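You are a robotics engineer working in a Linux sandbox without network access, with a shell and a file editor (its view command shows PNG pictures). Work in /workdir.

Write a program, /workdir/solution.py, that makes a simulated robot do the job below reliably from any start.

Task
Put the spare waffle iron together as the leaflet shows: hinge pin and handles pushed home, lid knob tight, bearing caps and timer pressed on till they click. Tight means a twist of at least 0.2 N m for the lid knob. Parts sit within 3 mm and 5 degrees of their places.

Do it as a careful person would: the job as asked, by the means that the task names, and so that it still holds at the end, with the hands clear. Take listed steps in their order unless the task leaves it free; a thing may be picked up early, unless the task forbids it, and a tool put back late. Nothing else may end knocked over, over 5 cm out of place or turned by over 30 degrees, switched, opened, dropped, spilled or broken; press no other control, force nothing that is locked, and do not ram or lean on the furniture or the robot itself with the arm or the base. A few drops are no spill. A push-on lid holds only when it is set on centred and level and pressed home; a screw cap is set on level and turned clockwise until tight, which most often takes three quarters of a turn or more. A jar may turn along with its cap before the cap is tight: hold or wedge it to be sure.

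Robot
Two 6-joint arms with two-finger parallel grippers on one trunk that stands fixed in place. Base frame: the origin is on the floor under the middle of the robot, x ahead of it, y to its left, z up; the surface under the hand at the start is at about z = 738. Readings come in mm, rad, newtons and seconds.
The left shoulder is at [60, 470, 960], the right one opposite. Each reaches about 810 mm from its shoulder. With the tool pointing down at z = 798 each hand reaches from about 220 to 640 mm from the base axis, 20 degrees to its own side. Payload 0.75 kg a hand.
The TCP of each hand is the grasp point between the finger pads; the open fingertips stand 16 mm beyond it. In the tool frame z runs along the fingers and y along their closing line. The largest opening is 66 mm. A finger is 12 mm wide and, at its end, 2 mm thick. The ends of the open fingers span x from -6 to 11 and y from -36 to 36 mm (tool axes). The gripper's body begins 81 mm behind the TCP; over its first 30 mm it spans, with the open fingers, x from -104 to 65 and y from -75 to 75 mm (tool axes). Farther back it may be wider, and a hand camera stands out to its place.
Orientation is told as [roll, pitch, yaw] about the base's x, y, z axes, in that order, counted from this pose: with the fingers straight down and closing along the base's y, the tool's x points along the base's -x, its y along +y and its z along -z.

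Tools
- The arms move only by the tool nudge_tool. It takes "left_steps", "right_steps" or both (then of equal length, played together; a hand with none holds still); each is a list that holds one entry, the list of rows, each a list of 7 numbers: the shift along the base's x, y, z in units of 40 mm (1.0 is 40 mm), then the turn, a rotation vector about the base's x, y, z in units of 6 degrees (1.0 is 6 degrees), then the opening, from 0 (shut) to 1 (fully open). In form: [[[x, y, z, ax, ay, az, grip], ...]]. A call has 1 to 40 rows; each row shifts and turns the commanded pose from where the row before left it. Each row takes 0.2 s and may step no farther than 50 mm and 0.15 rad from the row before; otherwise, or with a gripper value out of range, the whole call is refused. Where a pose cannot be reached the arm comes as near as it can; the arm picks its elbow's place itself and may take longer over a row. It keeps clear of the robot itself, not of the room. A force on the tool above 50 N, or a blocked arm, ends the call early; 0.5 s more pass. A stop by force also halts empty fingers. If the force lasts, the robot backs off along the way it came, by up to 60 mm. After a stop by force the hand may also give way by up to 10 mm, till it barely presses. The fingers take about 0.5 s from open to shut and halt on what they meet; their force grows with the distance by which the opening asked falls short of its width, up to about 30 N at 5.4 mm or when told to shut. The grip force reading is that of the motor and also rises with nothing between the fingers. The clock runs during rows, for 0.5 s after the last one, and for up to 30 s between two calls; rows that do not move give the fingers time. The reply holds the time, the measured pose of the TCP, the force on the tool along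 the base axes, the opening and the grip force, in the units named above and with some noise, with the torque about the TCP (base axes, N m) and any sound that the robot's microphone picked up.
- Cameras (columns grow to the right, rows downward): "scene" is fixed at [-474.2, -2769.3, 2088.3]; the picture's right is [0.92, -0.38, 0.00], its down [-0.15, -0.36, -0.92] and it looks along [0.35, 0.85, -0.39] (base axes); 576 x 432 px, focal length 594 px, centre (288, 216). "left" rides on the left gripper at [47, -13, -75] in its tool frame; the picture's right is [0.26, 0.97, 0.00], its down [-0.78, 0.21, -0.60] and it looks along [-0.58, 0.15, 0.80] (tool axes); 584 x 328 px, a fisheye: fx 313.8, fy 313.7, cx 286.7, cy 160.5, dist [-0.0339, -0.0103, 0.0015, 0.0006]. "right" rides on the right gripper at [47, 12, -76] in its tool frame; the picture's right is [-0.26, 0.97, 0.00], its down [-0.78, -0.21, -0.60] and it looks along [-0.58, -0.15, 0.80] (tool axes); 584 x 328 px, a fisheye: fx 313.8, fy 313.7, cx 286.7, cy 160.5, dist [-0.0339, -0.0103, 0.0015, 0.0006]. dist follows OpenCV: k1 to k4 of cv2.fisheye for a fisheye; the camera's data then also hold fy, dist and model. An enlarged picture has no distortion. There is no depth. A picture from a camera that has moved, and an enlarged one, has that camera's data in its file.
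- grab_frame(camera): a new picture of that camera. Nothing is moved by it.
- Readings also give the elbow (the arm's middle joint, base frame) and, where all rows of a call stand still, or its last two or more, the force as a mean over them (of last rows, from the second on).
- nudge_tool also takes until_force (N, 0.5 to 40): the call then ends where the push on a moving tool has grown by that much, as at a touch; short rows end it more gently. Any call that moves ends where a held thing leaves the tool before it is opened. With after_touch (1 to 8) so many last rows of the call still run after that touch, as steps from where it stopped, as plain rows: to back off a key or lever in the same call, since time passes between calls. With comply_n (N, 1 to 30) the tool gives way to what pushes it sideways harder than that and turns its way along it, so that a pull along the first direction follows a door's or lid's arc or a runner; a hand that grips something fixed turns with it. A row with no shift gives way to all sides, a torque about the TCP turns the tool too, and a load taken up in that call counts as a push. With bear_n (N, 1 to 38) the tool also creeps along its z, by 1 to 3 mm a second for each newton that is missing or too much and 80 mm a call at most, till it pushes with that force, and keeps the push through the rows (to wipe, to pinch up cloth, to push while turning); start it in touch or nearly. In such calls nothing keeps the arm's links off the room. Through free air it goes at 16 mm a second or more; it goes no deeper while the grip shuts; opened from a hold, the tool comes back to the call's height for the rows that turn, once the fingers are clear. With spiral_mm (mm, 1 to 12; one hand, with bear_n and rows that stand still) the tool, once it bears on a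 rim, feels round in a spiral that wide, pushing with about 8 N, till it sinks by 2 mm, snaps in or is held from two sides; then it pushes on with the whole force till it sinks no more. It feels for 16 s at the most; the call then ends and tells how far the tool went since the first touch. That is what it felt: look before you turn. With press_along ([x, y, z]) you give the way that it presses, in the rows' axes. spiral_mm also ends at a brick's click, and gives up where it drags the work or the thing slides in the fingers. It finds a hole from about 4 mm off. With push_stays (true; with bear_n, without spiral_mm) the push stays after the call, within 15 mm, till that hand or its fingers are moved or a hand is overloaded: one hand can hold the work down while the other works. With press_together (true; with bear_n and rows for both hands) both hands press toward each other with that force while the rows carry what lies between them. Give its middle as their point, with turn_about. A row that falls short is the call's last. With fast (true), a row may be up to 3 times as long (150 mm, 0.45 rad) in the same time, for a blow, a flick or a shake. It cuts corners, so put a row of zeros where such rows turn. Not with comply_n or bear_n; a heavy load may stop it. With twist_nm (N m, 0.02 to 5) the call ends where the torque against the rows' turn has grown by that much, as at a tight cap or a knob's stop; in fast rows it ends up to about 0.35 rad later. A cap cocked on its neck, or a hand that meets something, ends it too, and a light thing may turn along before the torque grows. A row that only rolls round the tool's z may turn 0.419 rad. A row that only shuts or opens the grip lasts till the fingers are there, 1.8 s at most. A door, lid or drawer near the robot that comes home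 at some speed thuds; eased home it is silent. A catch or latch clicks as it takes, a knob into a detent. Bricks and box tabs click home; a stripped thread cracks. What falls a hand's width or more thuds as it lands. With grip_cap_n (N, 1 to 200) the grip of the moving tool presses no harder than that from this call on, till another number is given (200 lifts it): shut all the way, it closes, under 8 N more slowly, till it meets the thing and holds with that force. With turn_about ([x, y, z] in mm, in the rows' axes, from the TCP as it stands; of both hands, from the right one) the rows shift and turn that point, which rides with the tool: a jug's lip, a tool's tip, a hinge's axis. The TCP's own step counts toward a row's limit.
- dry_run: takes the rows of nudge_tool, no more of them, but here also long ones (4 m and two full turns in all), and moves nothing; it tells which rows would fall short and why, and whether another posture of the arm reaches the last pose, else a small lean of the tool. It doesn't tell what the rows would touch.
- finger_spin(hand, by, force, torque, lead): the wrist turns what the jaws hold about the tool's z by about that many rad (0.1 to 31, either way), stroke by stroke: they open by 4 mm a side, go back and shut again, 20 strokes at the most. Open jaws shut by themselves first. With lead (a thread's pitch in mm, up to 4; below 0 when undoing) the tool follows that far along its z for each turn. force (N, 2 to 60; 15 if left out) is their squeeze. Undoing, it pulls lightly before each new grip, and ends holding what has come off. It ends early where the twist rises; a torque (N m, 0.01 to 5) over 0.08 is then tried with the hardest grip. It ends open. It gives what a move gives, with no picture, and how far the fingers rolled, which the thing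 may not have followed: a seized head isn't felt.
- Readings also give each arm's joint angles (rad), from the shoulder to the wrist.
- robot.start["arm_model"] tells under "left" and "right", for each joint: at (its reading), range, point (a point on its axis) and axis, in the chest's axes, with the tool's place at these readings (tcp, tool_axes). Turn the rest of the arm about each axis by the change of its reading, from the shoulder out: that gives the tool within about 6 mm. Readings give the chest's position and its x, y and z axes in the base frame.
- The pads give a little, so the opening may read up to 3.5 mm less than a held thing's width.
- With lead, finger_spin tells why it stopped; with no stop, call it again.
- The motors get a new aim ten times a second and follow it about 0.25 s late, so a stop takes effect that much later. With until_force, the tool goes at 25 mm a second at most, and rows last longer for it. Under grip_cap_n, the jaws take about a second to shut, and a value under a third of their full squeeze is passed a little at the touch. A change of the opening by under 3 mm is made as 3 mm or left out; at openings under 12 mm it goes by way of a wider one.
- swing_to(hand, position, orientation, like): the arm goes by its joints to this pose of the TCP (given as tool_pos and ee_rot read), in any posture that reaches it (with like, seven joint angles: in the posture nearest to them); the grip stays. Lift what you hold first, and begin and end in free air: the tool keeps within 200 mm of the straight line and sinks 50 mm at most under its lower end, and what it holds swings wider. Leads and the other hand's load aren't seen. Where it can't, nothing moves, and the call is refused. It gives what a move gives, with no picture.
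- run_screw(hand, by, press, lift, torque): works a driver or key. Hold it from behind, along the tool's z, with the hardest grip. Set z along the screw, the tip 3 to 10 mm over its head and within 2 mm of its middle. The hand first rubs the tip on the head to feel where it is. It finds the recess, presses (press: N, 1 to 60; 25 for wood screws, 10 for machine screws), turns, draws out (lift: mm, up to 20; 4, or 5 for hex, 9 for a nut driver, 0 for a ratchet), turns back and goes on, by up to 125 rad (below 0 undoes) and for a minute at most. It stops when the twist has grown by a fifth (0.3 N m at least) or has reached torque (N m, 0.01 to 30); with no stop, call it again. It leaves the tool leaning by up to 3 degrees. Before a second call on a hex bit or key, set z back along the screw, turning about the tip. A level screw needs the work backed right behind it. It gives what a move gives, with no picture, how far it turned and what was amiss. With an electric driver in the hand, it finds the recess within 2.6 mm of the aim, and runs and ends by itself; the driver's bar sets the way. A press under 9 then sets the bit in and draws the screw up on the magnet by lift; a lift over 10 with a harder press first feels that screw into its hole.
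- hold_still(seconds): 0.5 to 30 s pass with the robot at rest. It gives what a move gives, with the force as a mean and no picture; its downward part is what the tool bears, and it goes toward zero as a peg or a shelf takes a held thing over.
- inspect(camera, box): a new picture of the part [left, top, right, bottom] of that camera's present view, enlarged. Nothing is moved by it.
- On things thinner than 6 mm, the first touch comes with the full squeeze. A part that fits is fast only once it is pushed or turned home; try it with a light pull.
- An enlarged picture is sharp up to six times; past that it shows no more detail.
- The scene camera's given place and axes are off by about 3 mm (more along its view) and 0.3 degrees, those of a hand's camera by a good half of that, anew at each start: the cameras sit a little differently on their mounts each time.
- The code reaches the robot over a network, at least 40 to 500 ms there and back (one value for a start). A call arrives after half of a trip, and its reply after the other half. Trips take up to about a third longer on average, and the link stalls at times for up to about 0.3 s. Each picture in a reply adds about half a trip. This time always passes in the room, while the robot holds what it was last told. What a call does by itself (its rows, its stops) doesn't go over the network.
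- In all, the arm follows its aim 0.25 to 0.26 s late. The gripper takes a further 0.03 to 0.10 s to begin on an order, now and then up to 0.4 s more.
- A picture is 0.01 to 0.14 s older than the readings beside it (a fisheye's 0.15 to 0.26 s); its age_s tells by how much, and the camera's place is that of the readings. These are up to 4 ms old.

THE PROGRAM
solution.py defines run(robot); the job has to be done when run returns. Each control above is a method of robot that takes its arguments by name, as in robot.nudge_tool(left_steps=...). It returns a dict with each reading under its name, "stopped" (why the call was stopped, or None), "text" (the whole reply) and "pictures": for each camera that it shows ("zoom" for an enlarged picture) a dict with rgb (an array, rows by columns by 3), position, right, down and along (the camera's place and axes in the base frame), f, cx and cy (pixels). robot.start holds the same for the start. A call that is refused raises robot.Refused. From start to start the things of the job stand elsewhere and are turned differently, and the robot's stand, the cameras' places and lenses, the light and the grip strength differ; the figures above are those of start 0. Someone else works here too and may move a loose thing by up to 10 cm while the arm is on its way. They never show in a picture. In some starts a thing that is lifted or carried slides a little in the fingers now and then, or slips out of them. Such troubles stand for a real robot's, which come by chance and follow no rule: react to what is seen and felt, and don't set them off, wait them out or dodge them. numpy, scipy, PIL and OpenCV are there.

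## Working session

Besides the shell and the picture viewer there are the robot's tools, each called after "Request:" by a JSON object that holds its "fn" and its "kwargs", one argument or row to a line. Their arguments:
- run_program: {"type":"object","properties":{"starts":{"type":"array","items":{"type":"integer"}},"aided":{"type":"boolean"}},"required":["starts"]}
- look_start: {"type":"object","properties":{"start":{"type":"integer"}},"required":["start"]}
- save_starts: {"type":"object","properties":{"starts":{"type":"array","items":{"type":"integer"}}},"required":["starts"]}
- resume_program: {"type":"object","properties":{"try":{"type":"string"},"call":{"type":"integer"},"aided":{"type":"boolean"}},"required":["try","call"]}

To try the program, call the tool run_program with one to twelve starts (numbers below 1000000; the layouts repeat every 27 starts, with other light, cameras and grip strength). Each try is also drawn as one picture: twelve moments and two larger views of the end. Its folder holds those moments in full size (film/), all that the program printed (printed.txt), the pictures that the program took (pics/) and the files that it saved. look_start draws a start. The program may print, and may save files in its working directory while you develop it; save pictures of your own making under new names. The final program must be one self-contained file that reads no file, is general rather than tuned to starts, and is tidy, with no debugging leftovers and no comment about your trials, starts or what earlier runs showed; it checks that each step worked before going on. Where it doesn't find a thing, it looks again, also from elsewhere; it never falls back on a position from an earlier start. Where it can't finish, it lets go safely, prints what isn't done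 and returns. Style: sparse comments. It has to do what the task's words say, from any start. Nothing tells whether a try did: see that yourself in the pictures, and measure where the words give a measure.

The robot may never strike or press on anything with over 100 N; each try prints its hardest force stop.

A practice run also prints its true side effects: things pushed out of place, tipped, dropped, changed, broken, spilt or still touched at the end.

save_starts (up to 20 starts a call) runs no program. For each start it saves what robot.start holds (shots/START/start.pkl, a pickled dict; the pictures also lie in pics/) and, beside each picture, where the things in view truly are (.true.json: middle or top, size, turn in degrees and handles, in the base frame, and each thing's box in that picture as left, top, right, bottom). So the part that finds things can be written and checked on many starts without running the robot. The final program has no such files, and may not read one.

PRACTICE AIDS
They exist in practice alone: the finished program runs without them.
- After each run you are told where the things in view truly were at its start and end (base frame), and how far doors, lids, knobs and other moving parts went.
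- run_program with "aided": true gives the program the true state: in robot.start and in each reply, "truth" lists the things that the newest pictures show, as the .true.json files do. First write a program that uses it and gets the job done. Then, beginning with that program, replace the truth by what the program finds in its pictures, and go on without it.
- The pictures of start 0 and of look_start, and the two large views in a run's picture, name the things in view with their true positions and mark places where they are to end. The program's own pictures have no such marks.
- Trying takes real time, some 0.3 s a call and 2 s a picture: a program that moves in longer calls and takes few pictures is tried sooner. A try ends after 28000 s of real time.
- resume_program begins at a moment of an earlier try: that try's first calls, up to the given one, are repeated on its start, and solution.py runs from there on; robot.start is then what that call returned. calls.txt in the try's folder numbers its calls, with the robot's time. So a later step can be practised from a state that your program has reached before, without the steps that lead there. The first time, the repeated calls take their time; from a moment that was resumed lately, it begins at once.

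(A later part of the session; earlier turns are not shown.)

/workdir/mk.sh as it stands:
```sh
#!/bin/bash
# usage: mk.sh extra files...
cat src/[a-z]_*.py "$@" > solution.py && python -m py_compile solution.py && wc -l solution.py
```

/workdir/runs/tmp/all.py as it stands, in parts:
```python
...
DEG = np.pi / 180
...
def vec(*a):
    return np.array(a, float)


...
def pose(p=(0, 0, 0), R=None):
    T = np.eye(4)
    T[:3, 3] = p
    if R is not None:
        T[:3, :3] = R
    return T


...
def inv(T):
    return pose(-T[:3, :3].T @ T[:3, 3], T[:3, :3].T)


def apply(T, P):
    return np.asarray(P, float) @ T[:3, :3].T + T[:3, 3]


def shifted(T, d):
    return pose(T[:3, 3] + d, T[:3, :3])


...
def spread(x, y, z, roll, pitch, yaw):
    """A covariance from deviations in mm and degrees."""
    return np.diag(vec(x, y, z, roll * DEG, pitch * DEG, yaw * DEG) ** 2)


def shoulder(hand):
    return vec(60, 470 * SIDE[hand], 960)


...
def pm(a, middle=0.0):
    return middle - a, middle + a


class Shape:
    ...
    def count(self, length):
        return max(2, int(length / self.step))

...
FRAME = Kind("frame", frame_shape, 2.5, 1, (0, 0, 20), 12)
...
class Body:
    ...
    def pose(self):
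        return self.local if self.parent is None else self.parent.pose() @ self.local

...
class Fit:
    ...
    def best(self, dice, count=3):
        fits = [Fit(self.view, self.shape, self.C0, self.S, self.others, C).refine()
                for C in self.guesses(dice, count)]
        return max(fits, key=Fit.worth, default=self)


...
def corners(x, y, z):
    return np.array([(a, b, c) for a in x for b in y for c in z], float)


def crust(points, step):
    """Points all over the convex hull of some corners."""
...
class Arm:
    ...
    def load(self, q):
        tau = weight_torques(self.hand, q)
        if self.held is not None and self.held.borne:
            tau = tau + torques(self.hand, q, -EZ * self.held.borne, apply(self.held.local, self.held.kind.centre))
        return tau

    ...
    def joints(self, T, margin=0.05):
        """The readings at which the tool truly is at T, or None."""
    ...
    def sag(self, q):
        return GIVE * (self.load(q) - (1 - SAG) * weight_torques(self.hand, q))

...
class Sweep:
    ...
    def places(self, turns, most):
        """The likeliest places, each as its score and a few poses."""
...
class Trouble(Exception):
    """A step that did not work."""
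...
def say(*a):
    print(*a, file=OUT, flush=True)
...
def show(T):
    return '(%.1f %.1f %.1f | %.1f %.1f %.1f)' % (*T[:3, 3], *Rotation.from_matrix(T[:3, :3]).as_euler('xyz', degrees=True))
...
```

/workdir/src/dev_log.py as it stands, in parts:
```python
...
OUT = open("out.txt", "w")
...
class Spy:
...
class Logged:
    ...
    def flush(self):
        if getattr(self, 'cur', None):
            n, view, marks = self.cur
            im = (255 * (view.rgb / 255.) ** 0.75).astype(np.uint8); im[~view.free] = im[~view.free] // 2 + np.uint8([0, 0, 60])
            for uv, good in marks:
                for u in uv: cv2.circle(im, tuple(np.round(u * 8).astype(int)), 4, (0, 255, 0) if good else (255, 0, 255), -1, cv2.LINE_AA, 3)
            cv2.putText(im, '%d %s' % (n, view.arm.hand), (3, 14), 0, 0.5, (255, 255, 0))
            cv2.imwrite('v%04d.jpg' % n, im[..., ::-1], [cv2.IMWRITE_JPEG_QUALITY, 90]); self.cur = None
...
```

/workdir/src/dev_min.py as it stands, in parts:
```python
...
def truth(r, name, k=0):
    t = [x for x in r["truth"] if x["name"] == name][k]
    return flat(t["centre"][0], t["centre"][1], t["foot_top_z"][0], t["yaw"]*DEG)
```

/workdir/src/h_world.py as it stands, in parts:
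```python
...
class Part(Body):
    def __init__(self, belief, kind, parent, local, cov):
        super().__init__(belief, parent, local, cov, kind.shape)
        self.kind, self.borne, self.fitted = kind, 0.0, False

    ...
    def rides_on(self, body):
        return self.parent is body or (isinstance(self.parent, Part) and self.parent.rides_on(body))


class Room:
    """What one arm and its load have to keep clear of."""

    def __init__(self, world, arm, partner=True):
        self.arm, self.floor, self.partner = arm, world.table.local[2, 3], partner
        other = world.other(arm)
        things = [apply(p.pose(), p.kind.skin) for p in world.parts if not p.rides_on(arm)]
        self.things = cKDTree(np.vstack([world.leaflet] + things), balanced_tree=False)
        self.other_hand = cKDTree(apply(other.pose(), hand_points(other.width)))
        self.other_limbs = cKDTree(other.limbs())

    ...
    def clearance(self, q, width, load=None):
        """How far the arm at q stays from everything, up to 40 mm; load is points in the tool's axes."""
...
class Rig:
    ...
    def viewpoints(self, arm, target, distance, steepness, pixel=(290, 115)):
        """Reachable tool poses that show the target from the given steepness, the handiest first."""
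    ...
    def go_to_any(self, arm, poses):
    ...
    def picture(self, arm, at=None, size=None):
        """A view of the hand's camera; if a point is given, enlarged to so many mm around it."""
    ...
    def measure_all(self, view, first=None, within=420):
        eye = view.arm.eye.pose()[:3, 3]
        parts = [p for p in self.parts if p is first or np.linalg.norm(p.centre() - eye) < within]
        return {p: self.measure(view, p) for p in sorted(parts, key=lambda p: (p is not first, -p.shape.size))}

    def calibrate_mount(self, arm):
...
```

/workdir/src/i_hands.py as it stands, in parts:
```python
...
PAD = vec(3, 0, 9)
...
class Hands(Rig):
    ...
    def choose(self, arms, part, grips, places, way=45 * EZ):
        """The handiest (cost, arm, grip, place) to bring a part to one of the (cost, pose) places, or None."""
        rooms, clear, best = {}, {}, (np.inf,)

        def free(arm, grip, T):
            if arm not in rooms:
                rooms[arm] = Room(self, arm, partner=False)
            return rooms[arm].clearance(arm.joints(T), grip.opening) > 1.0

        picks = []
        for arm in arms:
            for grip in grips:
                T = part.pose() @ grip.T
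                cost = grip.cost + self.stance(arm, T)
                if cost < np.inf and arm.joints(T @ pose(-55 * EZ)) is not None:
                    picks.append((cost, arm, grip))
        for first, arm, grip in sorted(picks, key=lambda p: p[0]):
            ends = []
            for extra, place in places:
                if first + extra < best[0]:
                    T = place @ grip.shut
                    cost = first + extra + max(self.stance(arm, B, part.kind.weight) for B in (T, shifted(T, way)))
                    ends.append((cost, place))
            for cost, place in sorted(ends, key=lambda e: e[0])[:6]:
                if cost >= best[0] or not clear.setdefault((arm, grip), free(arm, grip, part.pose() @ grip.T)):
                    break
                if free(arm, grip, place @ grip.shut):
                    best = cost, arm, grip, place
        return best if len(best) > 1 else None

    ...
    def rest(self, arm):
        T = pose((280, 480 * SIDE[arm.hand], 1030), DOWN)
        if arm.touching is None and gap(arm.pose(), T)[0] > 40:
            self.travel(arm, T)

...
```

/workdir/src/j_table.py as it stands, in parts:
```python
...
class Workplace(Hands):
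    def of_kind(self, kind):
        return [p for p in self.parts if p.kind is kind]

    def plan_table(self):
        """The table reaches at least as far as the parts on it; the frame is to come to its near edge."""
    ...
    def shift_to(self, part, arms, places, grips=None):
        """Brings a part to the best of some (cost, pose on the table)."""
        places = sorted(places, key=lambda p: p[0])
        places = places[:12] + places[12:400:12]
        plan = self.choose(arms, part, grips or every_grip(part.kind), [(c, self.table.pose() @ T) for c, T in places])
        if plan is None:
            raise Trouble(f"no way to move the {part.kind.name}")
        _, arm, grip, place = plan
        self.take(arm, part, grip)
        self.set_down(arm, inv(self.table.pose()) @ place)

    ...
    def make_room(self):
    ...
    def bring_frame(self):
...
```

```bash
cd /workdir && rm -f tmp/a.png; timeout 570 python kin.py "range(27)"
```

```text
0 15 ok calls 175 pics 45 cpu 11 [ 361.7 -137.1]
1 15 ok calls 175 pics 45 cpu 8 [ 405.12 -136.11]
2 15 no way to move the housing calls 2 pics 0 cpu 1 [ 586. -157.]
3 15 ok calls 170 pics 45 cpu 9 [ 399.87 -130.  ]
4 15 ok calls 175 pics 47 cpu 7 [ 424.02 -130.  ]
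5 15 ok calls 161 pics 41 cpu 7 [ 441.3  -132.49]
6 15 ok calls 158 pics 41 cpu 7 [ 395.08 -131.9 ]
7 15 no way to move the housing calls 19 pics 4 cpu 1 [626. -63.]
8 15 ok calls 187 pics 48 cpu 8 [ 366.41 -130.  ]
9 15 ok calls 185 pics 49 cpu 12 [ 346.36 -130.  ]
10 15 ok calls 175 pics 45 cpu 9 [ 388.2  -124.16]
11 15 ok calls 202 pics 53 cpu 12 [ 349.28 -130.  ]
12 15 ok calls 168 pics 43 cpu 10 [ 384.06 -130.  ]
13 15 ok calls 204 pics 53 cpu 9 [ 379.32 -130.  ]
14 15 ok calls 188 pics 49 cpu 12 [ 345. -130.]
15 15 no free way for the right hand calls 144 pics 34 cpu 18 [ 599. -188.]
16 15 no way to move the housing calls 2 pics 0 cpu 1 [ 616. -162.]
17 15 ok calls 170 pics 47 cpu 10 [ 377.03 -130.  ]
18 15 ok calls 187 pics 48 cpu 10 [ 353.72 -132.67]
19 15 ok calls 171 pics 46 cpu 7 [ 435.26 -130.  ]
20 15 no way to move the housing calls 19 pics 4 cpu 1 [ 599. -130.]
21 15 ok calls 184 pics 49 cpu 11 [ 352.9 -135.1]
22 15 ok calls 170 pics 44 cpu 9 [ 376.12 -130.  ]
23 15 ok calls 204 pics 53 cpu 13 [ 349.86 -130.  ]
24 15 ok calls 168 pics 46 cpu 10 [ 400.51 -130.  ]
25 15 no room for the housing calls 2 pics 0 cpu 0 [ 619. -230.]
26 15 ok calls 170 pics 46 cpu 10 [ 406.82 -130.  ]
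```

View /workdir/tmp/a.png

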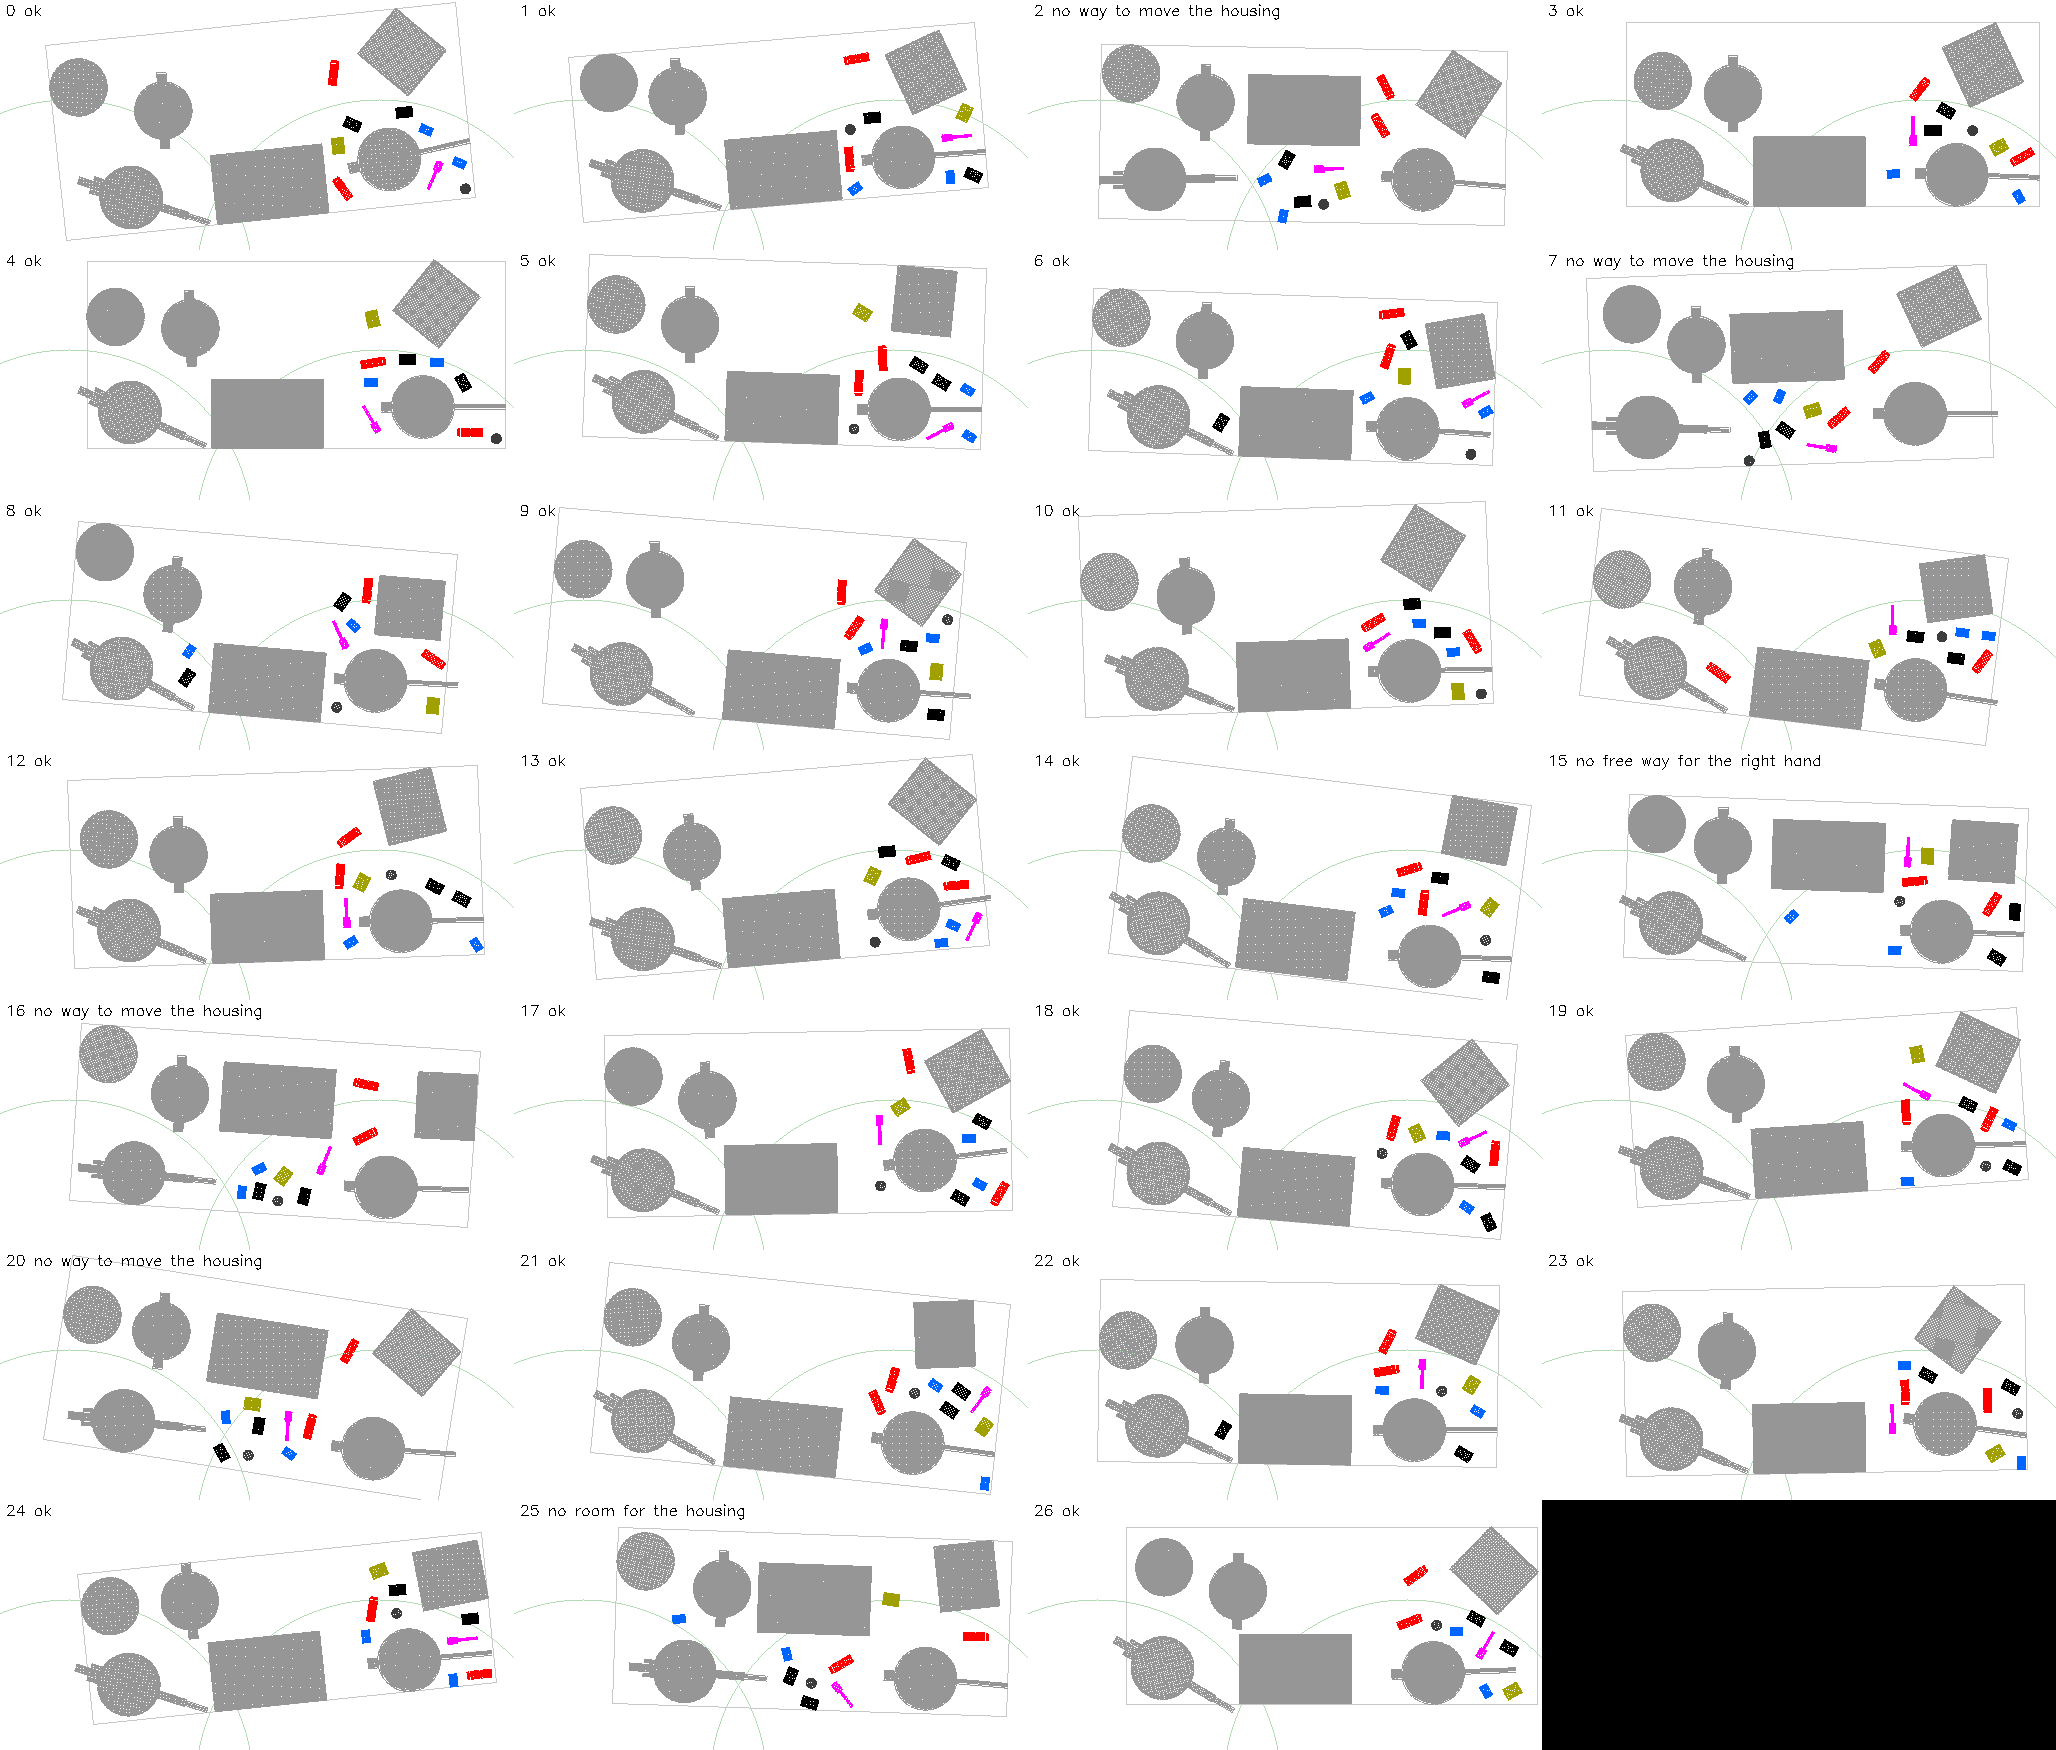

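```bash
cd /workdir && python - <<'E'
p='/workdir/src/j_table.py'; s=open(p).read()
s=s.replace("        if plan is None:\n            raise Trouble(f\"no way to move","        if plan is None:\n            say('places', [(round(c,2), show(T)) for c, T in places[:3]])\n            raise Trouble(f\"no way to move")
open(p,'w').write(s)
E
timeout 570 python kin.py "(2,7,15)"; grep -v "^  take\|^     put" runs/tmp/out.txt | cut -c1-220; grep -B4 "TROUBLE no free" runs/tmp/out.txt
```

```text
2 15 no way to move the housing calls 2 pics 0 cpu 1 [ 586. -157.]
7 15 no way to move the housing calls 19 pics 4 cpu 1 [626. -63.]
15 15 no free way for the right hand calls 144 pics 34 cpu 22 [ 599. -188.]
START 2
places [(np.float64(0.33), '(364.8 284.3 0.0 | 0.0 0.0 -115.0)')]
TROUBLE no way to move the housing
Traceback (most recent call last):
  File "/workdir/kin.py", line 32, in <module>
    w.plan_table(); w.make_room(); w.bring_frame(); im=draw(w)
                    ~~~~~~~~~~~^^
  File "all.py", line 1805, in make_room
    self.stage_housing()
    ~~~~~~~~~~~~~~~~~~^^
  File "all.py", line 1789, in stage_housing
    self.shift_to(self.housing, [self.left], [best])
    ~~~~~~~~~~~~~^^^^^^^^^^^^^^^^^^^^^^^^^^^^^^^^^^^
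  File "all.py", line 1756, in shift_to
    raise Trouble(f"no way to move the {part.kind.name}")
Trouble: no way to move the housing
START 7
places [(np.float64(2.4), '(365.7 347.7 0.0 | 0.0 0.0 -112.0)')]
TROUBLE no way to move the housing
Traceback (most recent call last):
  File "/workdir/kin.py", line 32, in <module>
    w.plan_table(); w.make_room(); w.bring_frame(); im=draw(w)
                    ~~~~~~~~~~~^^
  File "all.py", line 1805, in make_room
    self.stage_housing()
    ~~~~~~~~~~~~~~~~~~^^
  File "all.py", line 1789, in stage_housing
    self.shift_to(self.housing, [self.left], [best])
    ~~~~~~~~~~~~~^^^^^^^^^^^^^^^^^^^^^^^^^^^^^^^^^^^
  File "all.py", line 1756, in shift_to
    raise Trouble(f"no way to move the {part.kind.name}")
Trouble: no way to move the housing
START 15
TROUBLE no free way for the right hand
Traceback (most recent call last):
  File "all.py", line 1559, in make_way
    self.travel(arm, T)
    ~~~~~~~~~~~^^^^^^^^
  File "all.py", line 1343, in travel
    raise Trouble(f"no free way for the {arm.hand} hand")
Trouble: no free way for the right hand

During handling of the above exception, another exception occurred:

Traceback (most recent call last):
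  File "/workdir/kin.py", line 32, in <module>
    w.plan_table(); w.make_room(); w.bring_frame(); im=draw(w)
                    ~~~~~~~~~~~^^
  File "all.py", line 1810, in make_room
    self.park(min(waiting, key=lambda p: p.local[1, 3]))
    ~~~~~~~~~^^^^^^^^^^^^^^^^^^^^^^^^^^^^^^^^^^^^^^^^^^^
  File "all.py", line 1771, in park
    self.shift_to(part, self.arms, places, every_grip(part.kind) + askew_grips(part.kind))
    ~~~~~~~~~~~~~^^^^^^^^^^^^^^^^^^^^^^^^^^^^^^^^^^^^^^^^^^^^^^^^^^^^^^^^^^^^^^^^^^^^^^^^^
  File "all.py", line 1759, in shift_to
    self.set_down(arm, inv(self.table.pose()) @ place)
    ~~~~~~~~~~~~~^^^^^^^^^^^^^^^^^^^^^^^^^^^^^^^^^^^^^
  File "all.py", line 1684, in set_down
    self.make_way(arm, at(30))
    ~~~~~~~~~~~~~^^^^^^^^^^^^^
  File "all.py", line 1562, in make_way
    self.travel(arm, T)
    ~~~~~~~~~~~^^^^^^^^
  File "all.py", line 1343, in travel
    raise Trouble(f"no free way for the {arm.hand} hand")
Trouble: no free way for the right hand
     put r 467 tilt 0 effort 8.0
  take bearing block right r 487 tilt 0 slant 0
     put r 267 tilt 0 effort 4.4
  take bearing block right r 532 tilt 10 slant 0
TROUBLE no free way for the right hand
```

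```bash
cd /workdir && python - <<'E'
p='/workdir/src/j_table.py'; s=open(p).read()
s=s.replace("            say('places', [(round(c,2), show(T)) for c, T in places[:3]])\n","")
open(p,'w').write(s)
p='/workdir/src/h_world.py'; s=open(p).read()
s=s.replace("def __init__(self, world, arm, partner=True):","def __init__(self, world, arm, partner=True, without=None):")
s=s.replace("for p in world.parts if not p.rides_on(arm)]","for p in world.parts if not p.rides_on(arm) and p is not without]")
open(p,'w').write(s)
p='/workdir/src/i_hands.py'; s=open(p).read()
s=s.replace('''        def free(arm, grip, T):
            if arm not in rooms:
                rooms[arm] = Room(self, arm, partner=False)
            return rooms[arm].clearance(arm.joints(T), grip.opening) > 1.0
''','''        def free(arm, grip, at, without=None):
            if (arm, without) not in rooms:
                rooms[arm, without] = Room(self, arm, False, without)
            return rooms[arm, without].clearance(arm.joints(at), grip.opening) > 1.0
''')
s=s.replace("rooms, clear, best = {}, {}, (np.inf,)","rooms, best = {}, (np.inf,)")
s=s.replace('''            ends = []
            for extra, place in places:''','''            if first >= best[0] or not free(arm, grip, part.pose() @ grip.T):
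                continue
            ends = []
            for extra, place in places:''')
s=s.replace('''                if cost >= best[0] or not clear.setdefault((arm, grip), free(arm, grip, part.pose() @ grip.T)):
                    break
                if free(arm, grip, place @ grip.shut):''','''                if cost < best[0] and free(arm, grip, place @ grip.shut, part):''')
open(p,'w').write(s)
E
cat >> src/dev_log.py <<'E'
    def advanced(self, arm, goal, way, force):
        say('      adv c%d %s F%.1f left %.1f off %s w%.1f f%s dq%s' % (self.robot.n, arm.hand[0], force, (goal()[:3, 3] - arm.pose()[:3, 3]) @ way, show(pose(arm.pose()[:3, 3] - goal()[:3, 3], arm.pose()[:3, :3] @ goal()[:3, :3].T)), arm.width, arm.force.round(), ((arm.aim + arm.sag(arm.q) - arm.q) / DEG).round(1)))
    def take(self, arm, part, grip):
        T = part.pose() @ grip.T
        say('== take', part.kind.name, arm.hand, 'c%d r %.0f tilt %.0f slant %.0f' % (self.robot.n, np.linalg.norm((T[:3, 3] - shoulder(arm.hand))[:2]), np.arccos(-T[2, 2] * .99999) / DEG, grip.slant / DEG))
        super().take(arm, part, grip)
        say('   held w%.1f' % arm.width, show(inv(pose(PAD)) @ part.local @ grip.shut @ pose(PAD)))
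    moves = None
    def send(self, plans, **how):
        r = super().send(plans, **how)
        if self.moves is not None:
            for arm in plans:
                self.moves.append(dict(n=self.robot.n, hand=arm.hand, q=arm.q.copy(), aim=arm.aim.copy(), side=arm.side.copy(), load=arm.load(arm.q), free=arm.touching is None and r, bias=arm.bias.copy(), force=arm.force))
        return r

def save_state(w, name):
    robot, w.robot, cur, w.cur, views, w.views = w.robot, None, getattr(w, 'cur', None), None, w.views, None
    kinds = {id(k): n for n, k in globals().items() if isinstance(k, Kind)}; shapes = {id(k.shape): n for n, k in globals().items() if isinstance(k, Kind)}
    class P(pickle.Pickler):
        def persistent_id(self, o):
            if id(o) in kinds: return ('k', kinds[id(o)])
            if id(o) in shapes: return ('s', shapes[id(o)])
            if isinstance(o, type) and globals().get(o.__name__) is o: return ('c', o.__name__)
    with open('state_%s_%d.pkl' % (name, robot.n), 'wb') as f: P(f).dump({k: v for k, v in w.__dict__.items() if k not in ('moves', 'reply')})
    say('## saved', name, robot.n)
    w.robot, w.cur, w.views = robot, cur, views
def load_state(cls, robot, blob, n):
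    import io, base64, zlib
    class U(pickle.Unpickler):
        def persistent_load(self, p):
            return globals()[p[1]].shape if p[0] == 's' else globals()[p[1]]
    w = cls.__new__(cls); w.__dict__.update(U(io.BytesIO(zlib.decompress(base64.b64decode(blob)))).load()); w.robot = Spy(robot); w.robot.n = n
    return w
def truth_init(w):
    zt = w.robot.truth[0][1][2, 3]
    for k, T, t in w.robot.truth:
        w.parts.append(Part(w.belief, k, w.table, shifted(T, (0, 0, -zt)), spread(3, 3, 0.15, 0.05, 0.05, 1)))
    w.leaflet = apply(w.of_kind(FRAME)[0].pose(), crust(corners(pm(260), (135, 345), (0, 275)), 12.0))
    for arm in w.arms: w.rest(arm)
    for arm in w.arms: w.calibrate_mount(arm)
    for arm, spots in ((w.right, ((600, -170), (380, -150), (690, -640), (390, -560))), (w.left, ((600, -100), (380, -80), (400, 230), (680, 380)))):
        for spot in spots:
            w.go_to_any(arm, w.viewpoints(arm, vec(*spot, 740), 450, (70, 60, 50), (290, 150)))
            w.measure_all(w.picture(arm), within=620)
        w.rest(arm)
def finish(w):
    w.flush(); pickle.dump(w.moves, open('moves.pkl', 'wb'))
    if w.views is not None: pickle.dump(w.views, open('views.pkl', 'wb'))
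E
python - <<'E'
s=open('/workdir/src/dev_log.py').read()
# keep the new methods inside class Logged
print(s.count('class Logged'))
E
cat > exp12.py <<'E'

class Dev(Logged, Workplace): pass
def run(robot):
    import traceback
    w = Dev(Spy(robot)); w.views = []; w.moves = []
    try:
        truth_init(w)
        w.plan_table(); w.make_room(); save_state(w, 'room'); w.bring_frame(); save_state(w, 'frame')
    except Exception:
        traceback.print_exc(file=OUT)
    finish(w)
E
timeout 570 python kin.py "(2,7,15)"; ./mk.sh src/dev_log.py exp12.py
```

```text
1
2 15 ok calls 168 pics 44 cpu 8 [ 353.58 -130.  ]
7 15 ok calls 204 pics 53 cpu 9 [ 378.42 -130.  ]
15 15 no free way for the right hand calls 143 pics 34 cpu 20 [ 599. -188.]
1998 solution.py
```

Request:
{"fn": "run_program", "kwargs": {
  "starts": [24],
  "aided": true
}}

```text
start 24: the program ran to its end; ended at 499 s after 258 calls; force stops 0; side effects: none; picture: runs/016_start24/film.png
truly, at the start (base frame, mm): waffle iron frame middle [633.0, -211.0, 801.0], turned -84.0 degrees; drip pan middle [691.0, -685.0, 765.0], turned -79.0 degrees; bearing block middle [437.0, -111.0, 769.0], turned -101.0 degrees; bearing block middle [483.0, -187.0, 769.0], turned -83.0 degrees; iron housing middle [367.0, 201.0, 774.0], turned -83.0 degrees; eared waffle grid middle [614.0, 105.0, 762.0], turned -84.0 degrees; bossed waffle grid middle [598.0, 346.0, 778.0], turned -77.0 degrees; iron lid middle [440.0, -622.0, 772.0], turned -85.0 degrees; hinge pin middle [359.0, -319.0, 759.0], turned -109.0 degrees; iron handle middle [478.0, -350.0, 759.0], turned -101.0 degrees; iron handle middle [589.0, -448.0, 759.0], turned -9.0 degrees; bearing cap middle [454.0, -45.0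, 767.0], turned -74.0 degrees; bearing cap middle [315.0, -118.0, 767.0], turned -178.0 degrees; lid knob middle [429.0, -172.0, 760.0], turned 180.0 degrees; clip-on timer middle [705.0, -468.0, 759.0], turned -68.0 degrees
truly, at the end (base frame, mm): waffle iron frame middle [404.0, -124.0, 801.0], turned -84.0 degrees; drip pan middle [691.0, -685.0, 765.0], turned -79.0 degrees; bearing block middle [364.0, 83.0, 769.0], turned -114.0 degrees; bearing block middle [564.0, -508.0, 769.0], turned -144.0 degrees; iron housing middle [347.0, 240.0, 774.0], turned -109.0 degrees; eared waffle grid middle [614.0, 105.0, 762.0], turned -84.0 degrees; bossed waffle grid middle [598.0, 346.0, 778.0], turned -77.0 degrees; iron lid middle [440.0, -622.0, 772.0], turned -85.0 degrees; hinge pin middle [522.0, -673.0, 759.0], turned -23.0 degrees; iron handle middle [395.0, -717.0, 759.0], turned 97.0 degrees; iron handle middle [589.0, -448.0, 759.0], turned -9.0 degrees; bearing cap middle [417.0, 125.0, 767.0], turned 66.0 degrees; bearing cap middle [638.0, -522.0, 767.0], turned -173.0 degrees; lid knob middle [512.0, -764.0, 760.0], turned 97.0 degrees; clip-on timer middle [705.0, -468.0, 759.0], turned -68.0 degrees
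```

```bash
cd /workdir; grep -n "==\|BAD\|!!\|held\|##\|Trouble\|Error" runs/016_start24/out.txt | cut -c1-170 | head -60; sed -n '/## saved room/,$p' runs/016_start24/out.txt | grep "adv\|frame" | cut -c1-190
```

```text
60:== take housing left c30 r 412 tilt 0 slant 0
65:   held w7.5 (-4.8 -0.0 -0.9 | 4.9 1.0 -2.8)
73:== take handle right c50 r 431 tilt 0 slant 0
84:   held w22.8 (-0.3 -0.1 -1.2 | 0.8 3.4 -0.1)
94:== take hinge pin right c73 r 315 tilt 0 slant 0
101:   held w18.8 (-0.9 -0.1 0.7 | -1.5 3.8 -0.6)
113:== take bearing block right c95 r 511 tilt 0 slant 0
122:   held w37.0 (-1.4 -0.1 0.8 | 0.5 -0.1 -0.0)
132:== take lid knob right c115 r 477 tilt 0 slant 0
139:   held w27.8 (0.2 -0.0 -0.5 | 0.2 -0.4 -0.0)
149:== take bearing cap right c138 r 435 tilt 10 slant 0
156:   held w47.8 (0.3 0.3 0.6 | 0.9 -1.0 1.1)
168:== take bearing block right c163 r 520 tilt 20 slant 0
176:   held w37.0 (0.6 -0.1 -0.4 | -0.0 -0.2 0.1)
186:== take bearing cap left c186 r 643 tilt 20 slant 0
192:   held w47.8 (-1.1 0.0 -0.7 | 0.0 0.7 0.1)
201:## saved room 209
233:## saved frame 258
    v211 r frame         ok  m0.79 n324 s 1.8 d(-0.6 -0.5 -0.0 | -0.1 -0.1 0.1) err [ 1.22  0.49 -2.74] 0.2
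      adv c217 r F0.0 left 0.7 off (0.3 0.6 0.7 | 0.0 -0.2 -0.0) w50.0 f[-2. -1.  4.] dq[ 0.1  0.8  0.3 -0.3 -0.2  0.3]
      adv c218 r F0.0 left 0.7 off (-0.2 0.1 0.7 | -0.0 0.0 -0.0) w50.0 f[-16.  -8.   2.] dq[ 0.1  0.8  0.2 -0.2 -0.1  0.1]
      adv c219 r F2.0 left 0.6 off (-0.1 0.2 0.6 | -0.0 0.0 0.3) w50.0 f[-7. -3.  5.] dq[ 0.1  1.   0.4 -0.1 -0.4  0.5]
      adv c220 r F4.7 left 0.5 off (0.2 0.1 0.5 | -0.0 -0.1 -0.2) w50.0 f[-4. -1. 11.] dq[ 0.1  1.4  0.8 -0.1 -0.3  0.3]
      adv c221 r F8.3 left 0.5 off (0.2 0.2 0.5 | -0.0 -0.1 -0.2) w50.0 f[ 3.  2. 14.] dq[ 0.1  1.8  1.  -0.  -0.3 -0. ]
      adv c222 r F8.0 left -10.4 off (-11.1 5.7 0.4 | 0.6 2.3 -0.7) w50.0 f[13.  3.  4.] dq[1.4 0.9 1.6 0.3 0.  0.2]
    v223 r frame         ok  m0.64 n364 s 5.7 d(5.7 1.1 0.8 | 0.2 0.0 -1.1) err [ 0.99  2.64 -2.59] 0.0
      adv c224 r F8.0 left -3.5 off (-3.7 0.8 -0.1 | 0.3 0.9 -0.3) w50.0 f[17.  6.  5.] dq[1.7 0.8 1.6 0.2 0.2 0.5]
    v225 r frame         ok  m0.63 n361 s 3.6 d(3.7 0.6 0.6 | 0.2 0.0 0.2) err [ 1.48 -1.15 -2.5 ] -0.8
      adv c226 r F8.0 left -2.1 off (-2.0 -0.7 -0.3 | -0.0 0.4 0.2) w50.0 f[16.  6.  5.] dq[1.7 0.7 1.4 0.4 0.3 0.8]
    v227 r frame         ok  m0.65 n359 s 3.6 d(2.0 0.3 0.2 | 0.2 0.1 0.7) err [ 1.04 -3.34 -2.51] -0.1
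      adv c228 r F8.0 left -1.9 off (-1.8 -0.5 -0.4 | -0.1 0.5 0.1) w50.0 f[16.  6.  4.] dq[1.7 0.6 1.5 0.2 0.  0.9]
    v229 r frame         ok  m0.59 n360 s 2.4 d(-1.0 0.2 0.1 | 0.1 -0.0 -0.3) err [ 1.35 -1.36 -2.53] -0.4
      adv c230 r F8.0 left 0.3 off (0.4 -1.2 -0.4 | 0.0 0.1 0.2) w50.0 f[15.  6.  4.] dq[2.  0.5 1.4 0.3 0.2 1.3]
    v231 r frame         ok  m0.60 n359 s 1.4 d(-0.7 0.2 -0.1 | 0.1 -0.0 0.1) err [ 0.95 -1.61 -2.59] -0.3
      adv c232 r F8.0 left -1.1 off (-1.0 -1.0 -0.6 | -0.0 0.3 0.2) w50.0 f[14.  6.  2.] dq[2.  0.4 1.2 0.1 0.1 1.5]
    v233 r frame         ok  m0.64 n360 s 0.3 d(-0.3 -0.3 0.1 | 0.0 -0.0 0.1) err [-0.01 -1.62 -2.56] -0.2
    v239 r frame         ok  m0.74 n315 s 5.3 d(-1.1 -3.3 -0.2 | -0.3 0.0 0.2) err [-0.2   0.17 -2.52] -0.0
    v241 l frame         ok  m0.73 n205 s 0.8 d(1.0 -0.1 0.4 | -0.2 -0.1 0.0) err [-0.14 -0.49 -2.49] -0.0
      adv c245 l F0.0 left 2.1 off (-0.1 0.4 2.2 | -0.2 -0.1 -0.0) w65.8 f[-9. 13.  3.] dq[ 0.2  1.2 -0.8  0.4  0.   0.4]
      adv c246 l F0.0 left 0.4 off (0.1 -0.4 0.6 | -0.1 0.1 0.2) w65.8 f[-12.  16.   1.] dq[ 0.2  1.1 -0.6  0.2  0.2  0.1]
      adv c248 l F8.0 left -5.2 off (1.6 5.3 -1.3 | 1.5 -0.5 -0.6) w55.8 f[  6. -15.  -5.] dq[-2.3 -0.4  0.5 -0.6 -0.1 -0.5]
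    v249 l frame         ok  m0.70 n307 s 2.4 d(0.3 -1.5 0.4 | -0.1 0.2 -0.7) err [ 1.05 -0.84 -2.36] 0.2
      adv c250 l F8.0 left -5.2 off (1.6 5.3 -4.6 | 1.1 -0.3 -0.1) w55.8 f[  9. -17.  -6.] dq[-2.1 -0.6  0.1 -0.2  0.2 -0.7]
    v251 l frame         ok  m0.73 n310 s 2.0 d(0.3 0.9 -0.4 | -0.1 0.1 0.5) err [ 0.16 -0.89 -2.39] -0.3
      adv c252 l F8.0 left -5.3 off (4.1 5.6 -5.7 | 0.8 -0.1 -0.2) w55.8 f[ 10. -16.  -9.] dq[-1.6 -1.1  0.3 -0.3 -0.1  0. ]
    v253 l frame         ok  m0.73 n308 s 1.8 d(0.1 -0.2 -0.1 | -0.1 0.1 -0.0) err [ 0.21 -0.67 -2.33] -0.3
    v258 l frame         ok  m0.70 n209 s 1.9 d(-0.3 0.3 0.3 | -0.0 -0.2 0.1) err [ 0.47 -0.34 -2.37] -0.2
## saved frame 258
```

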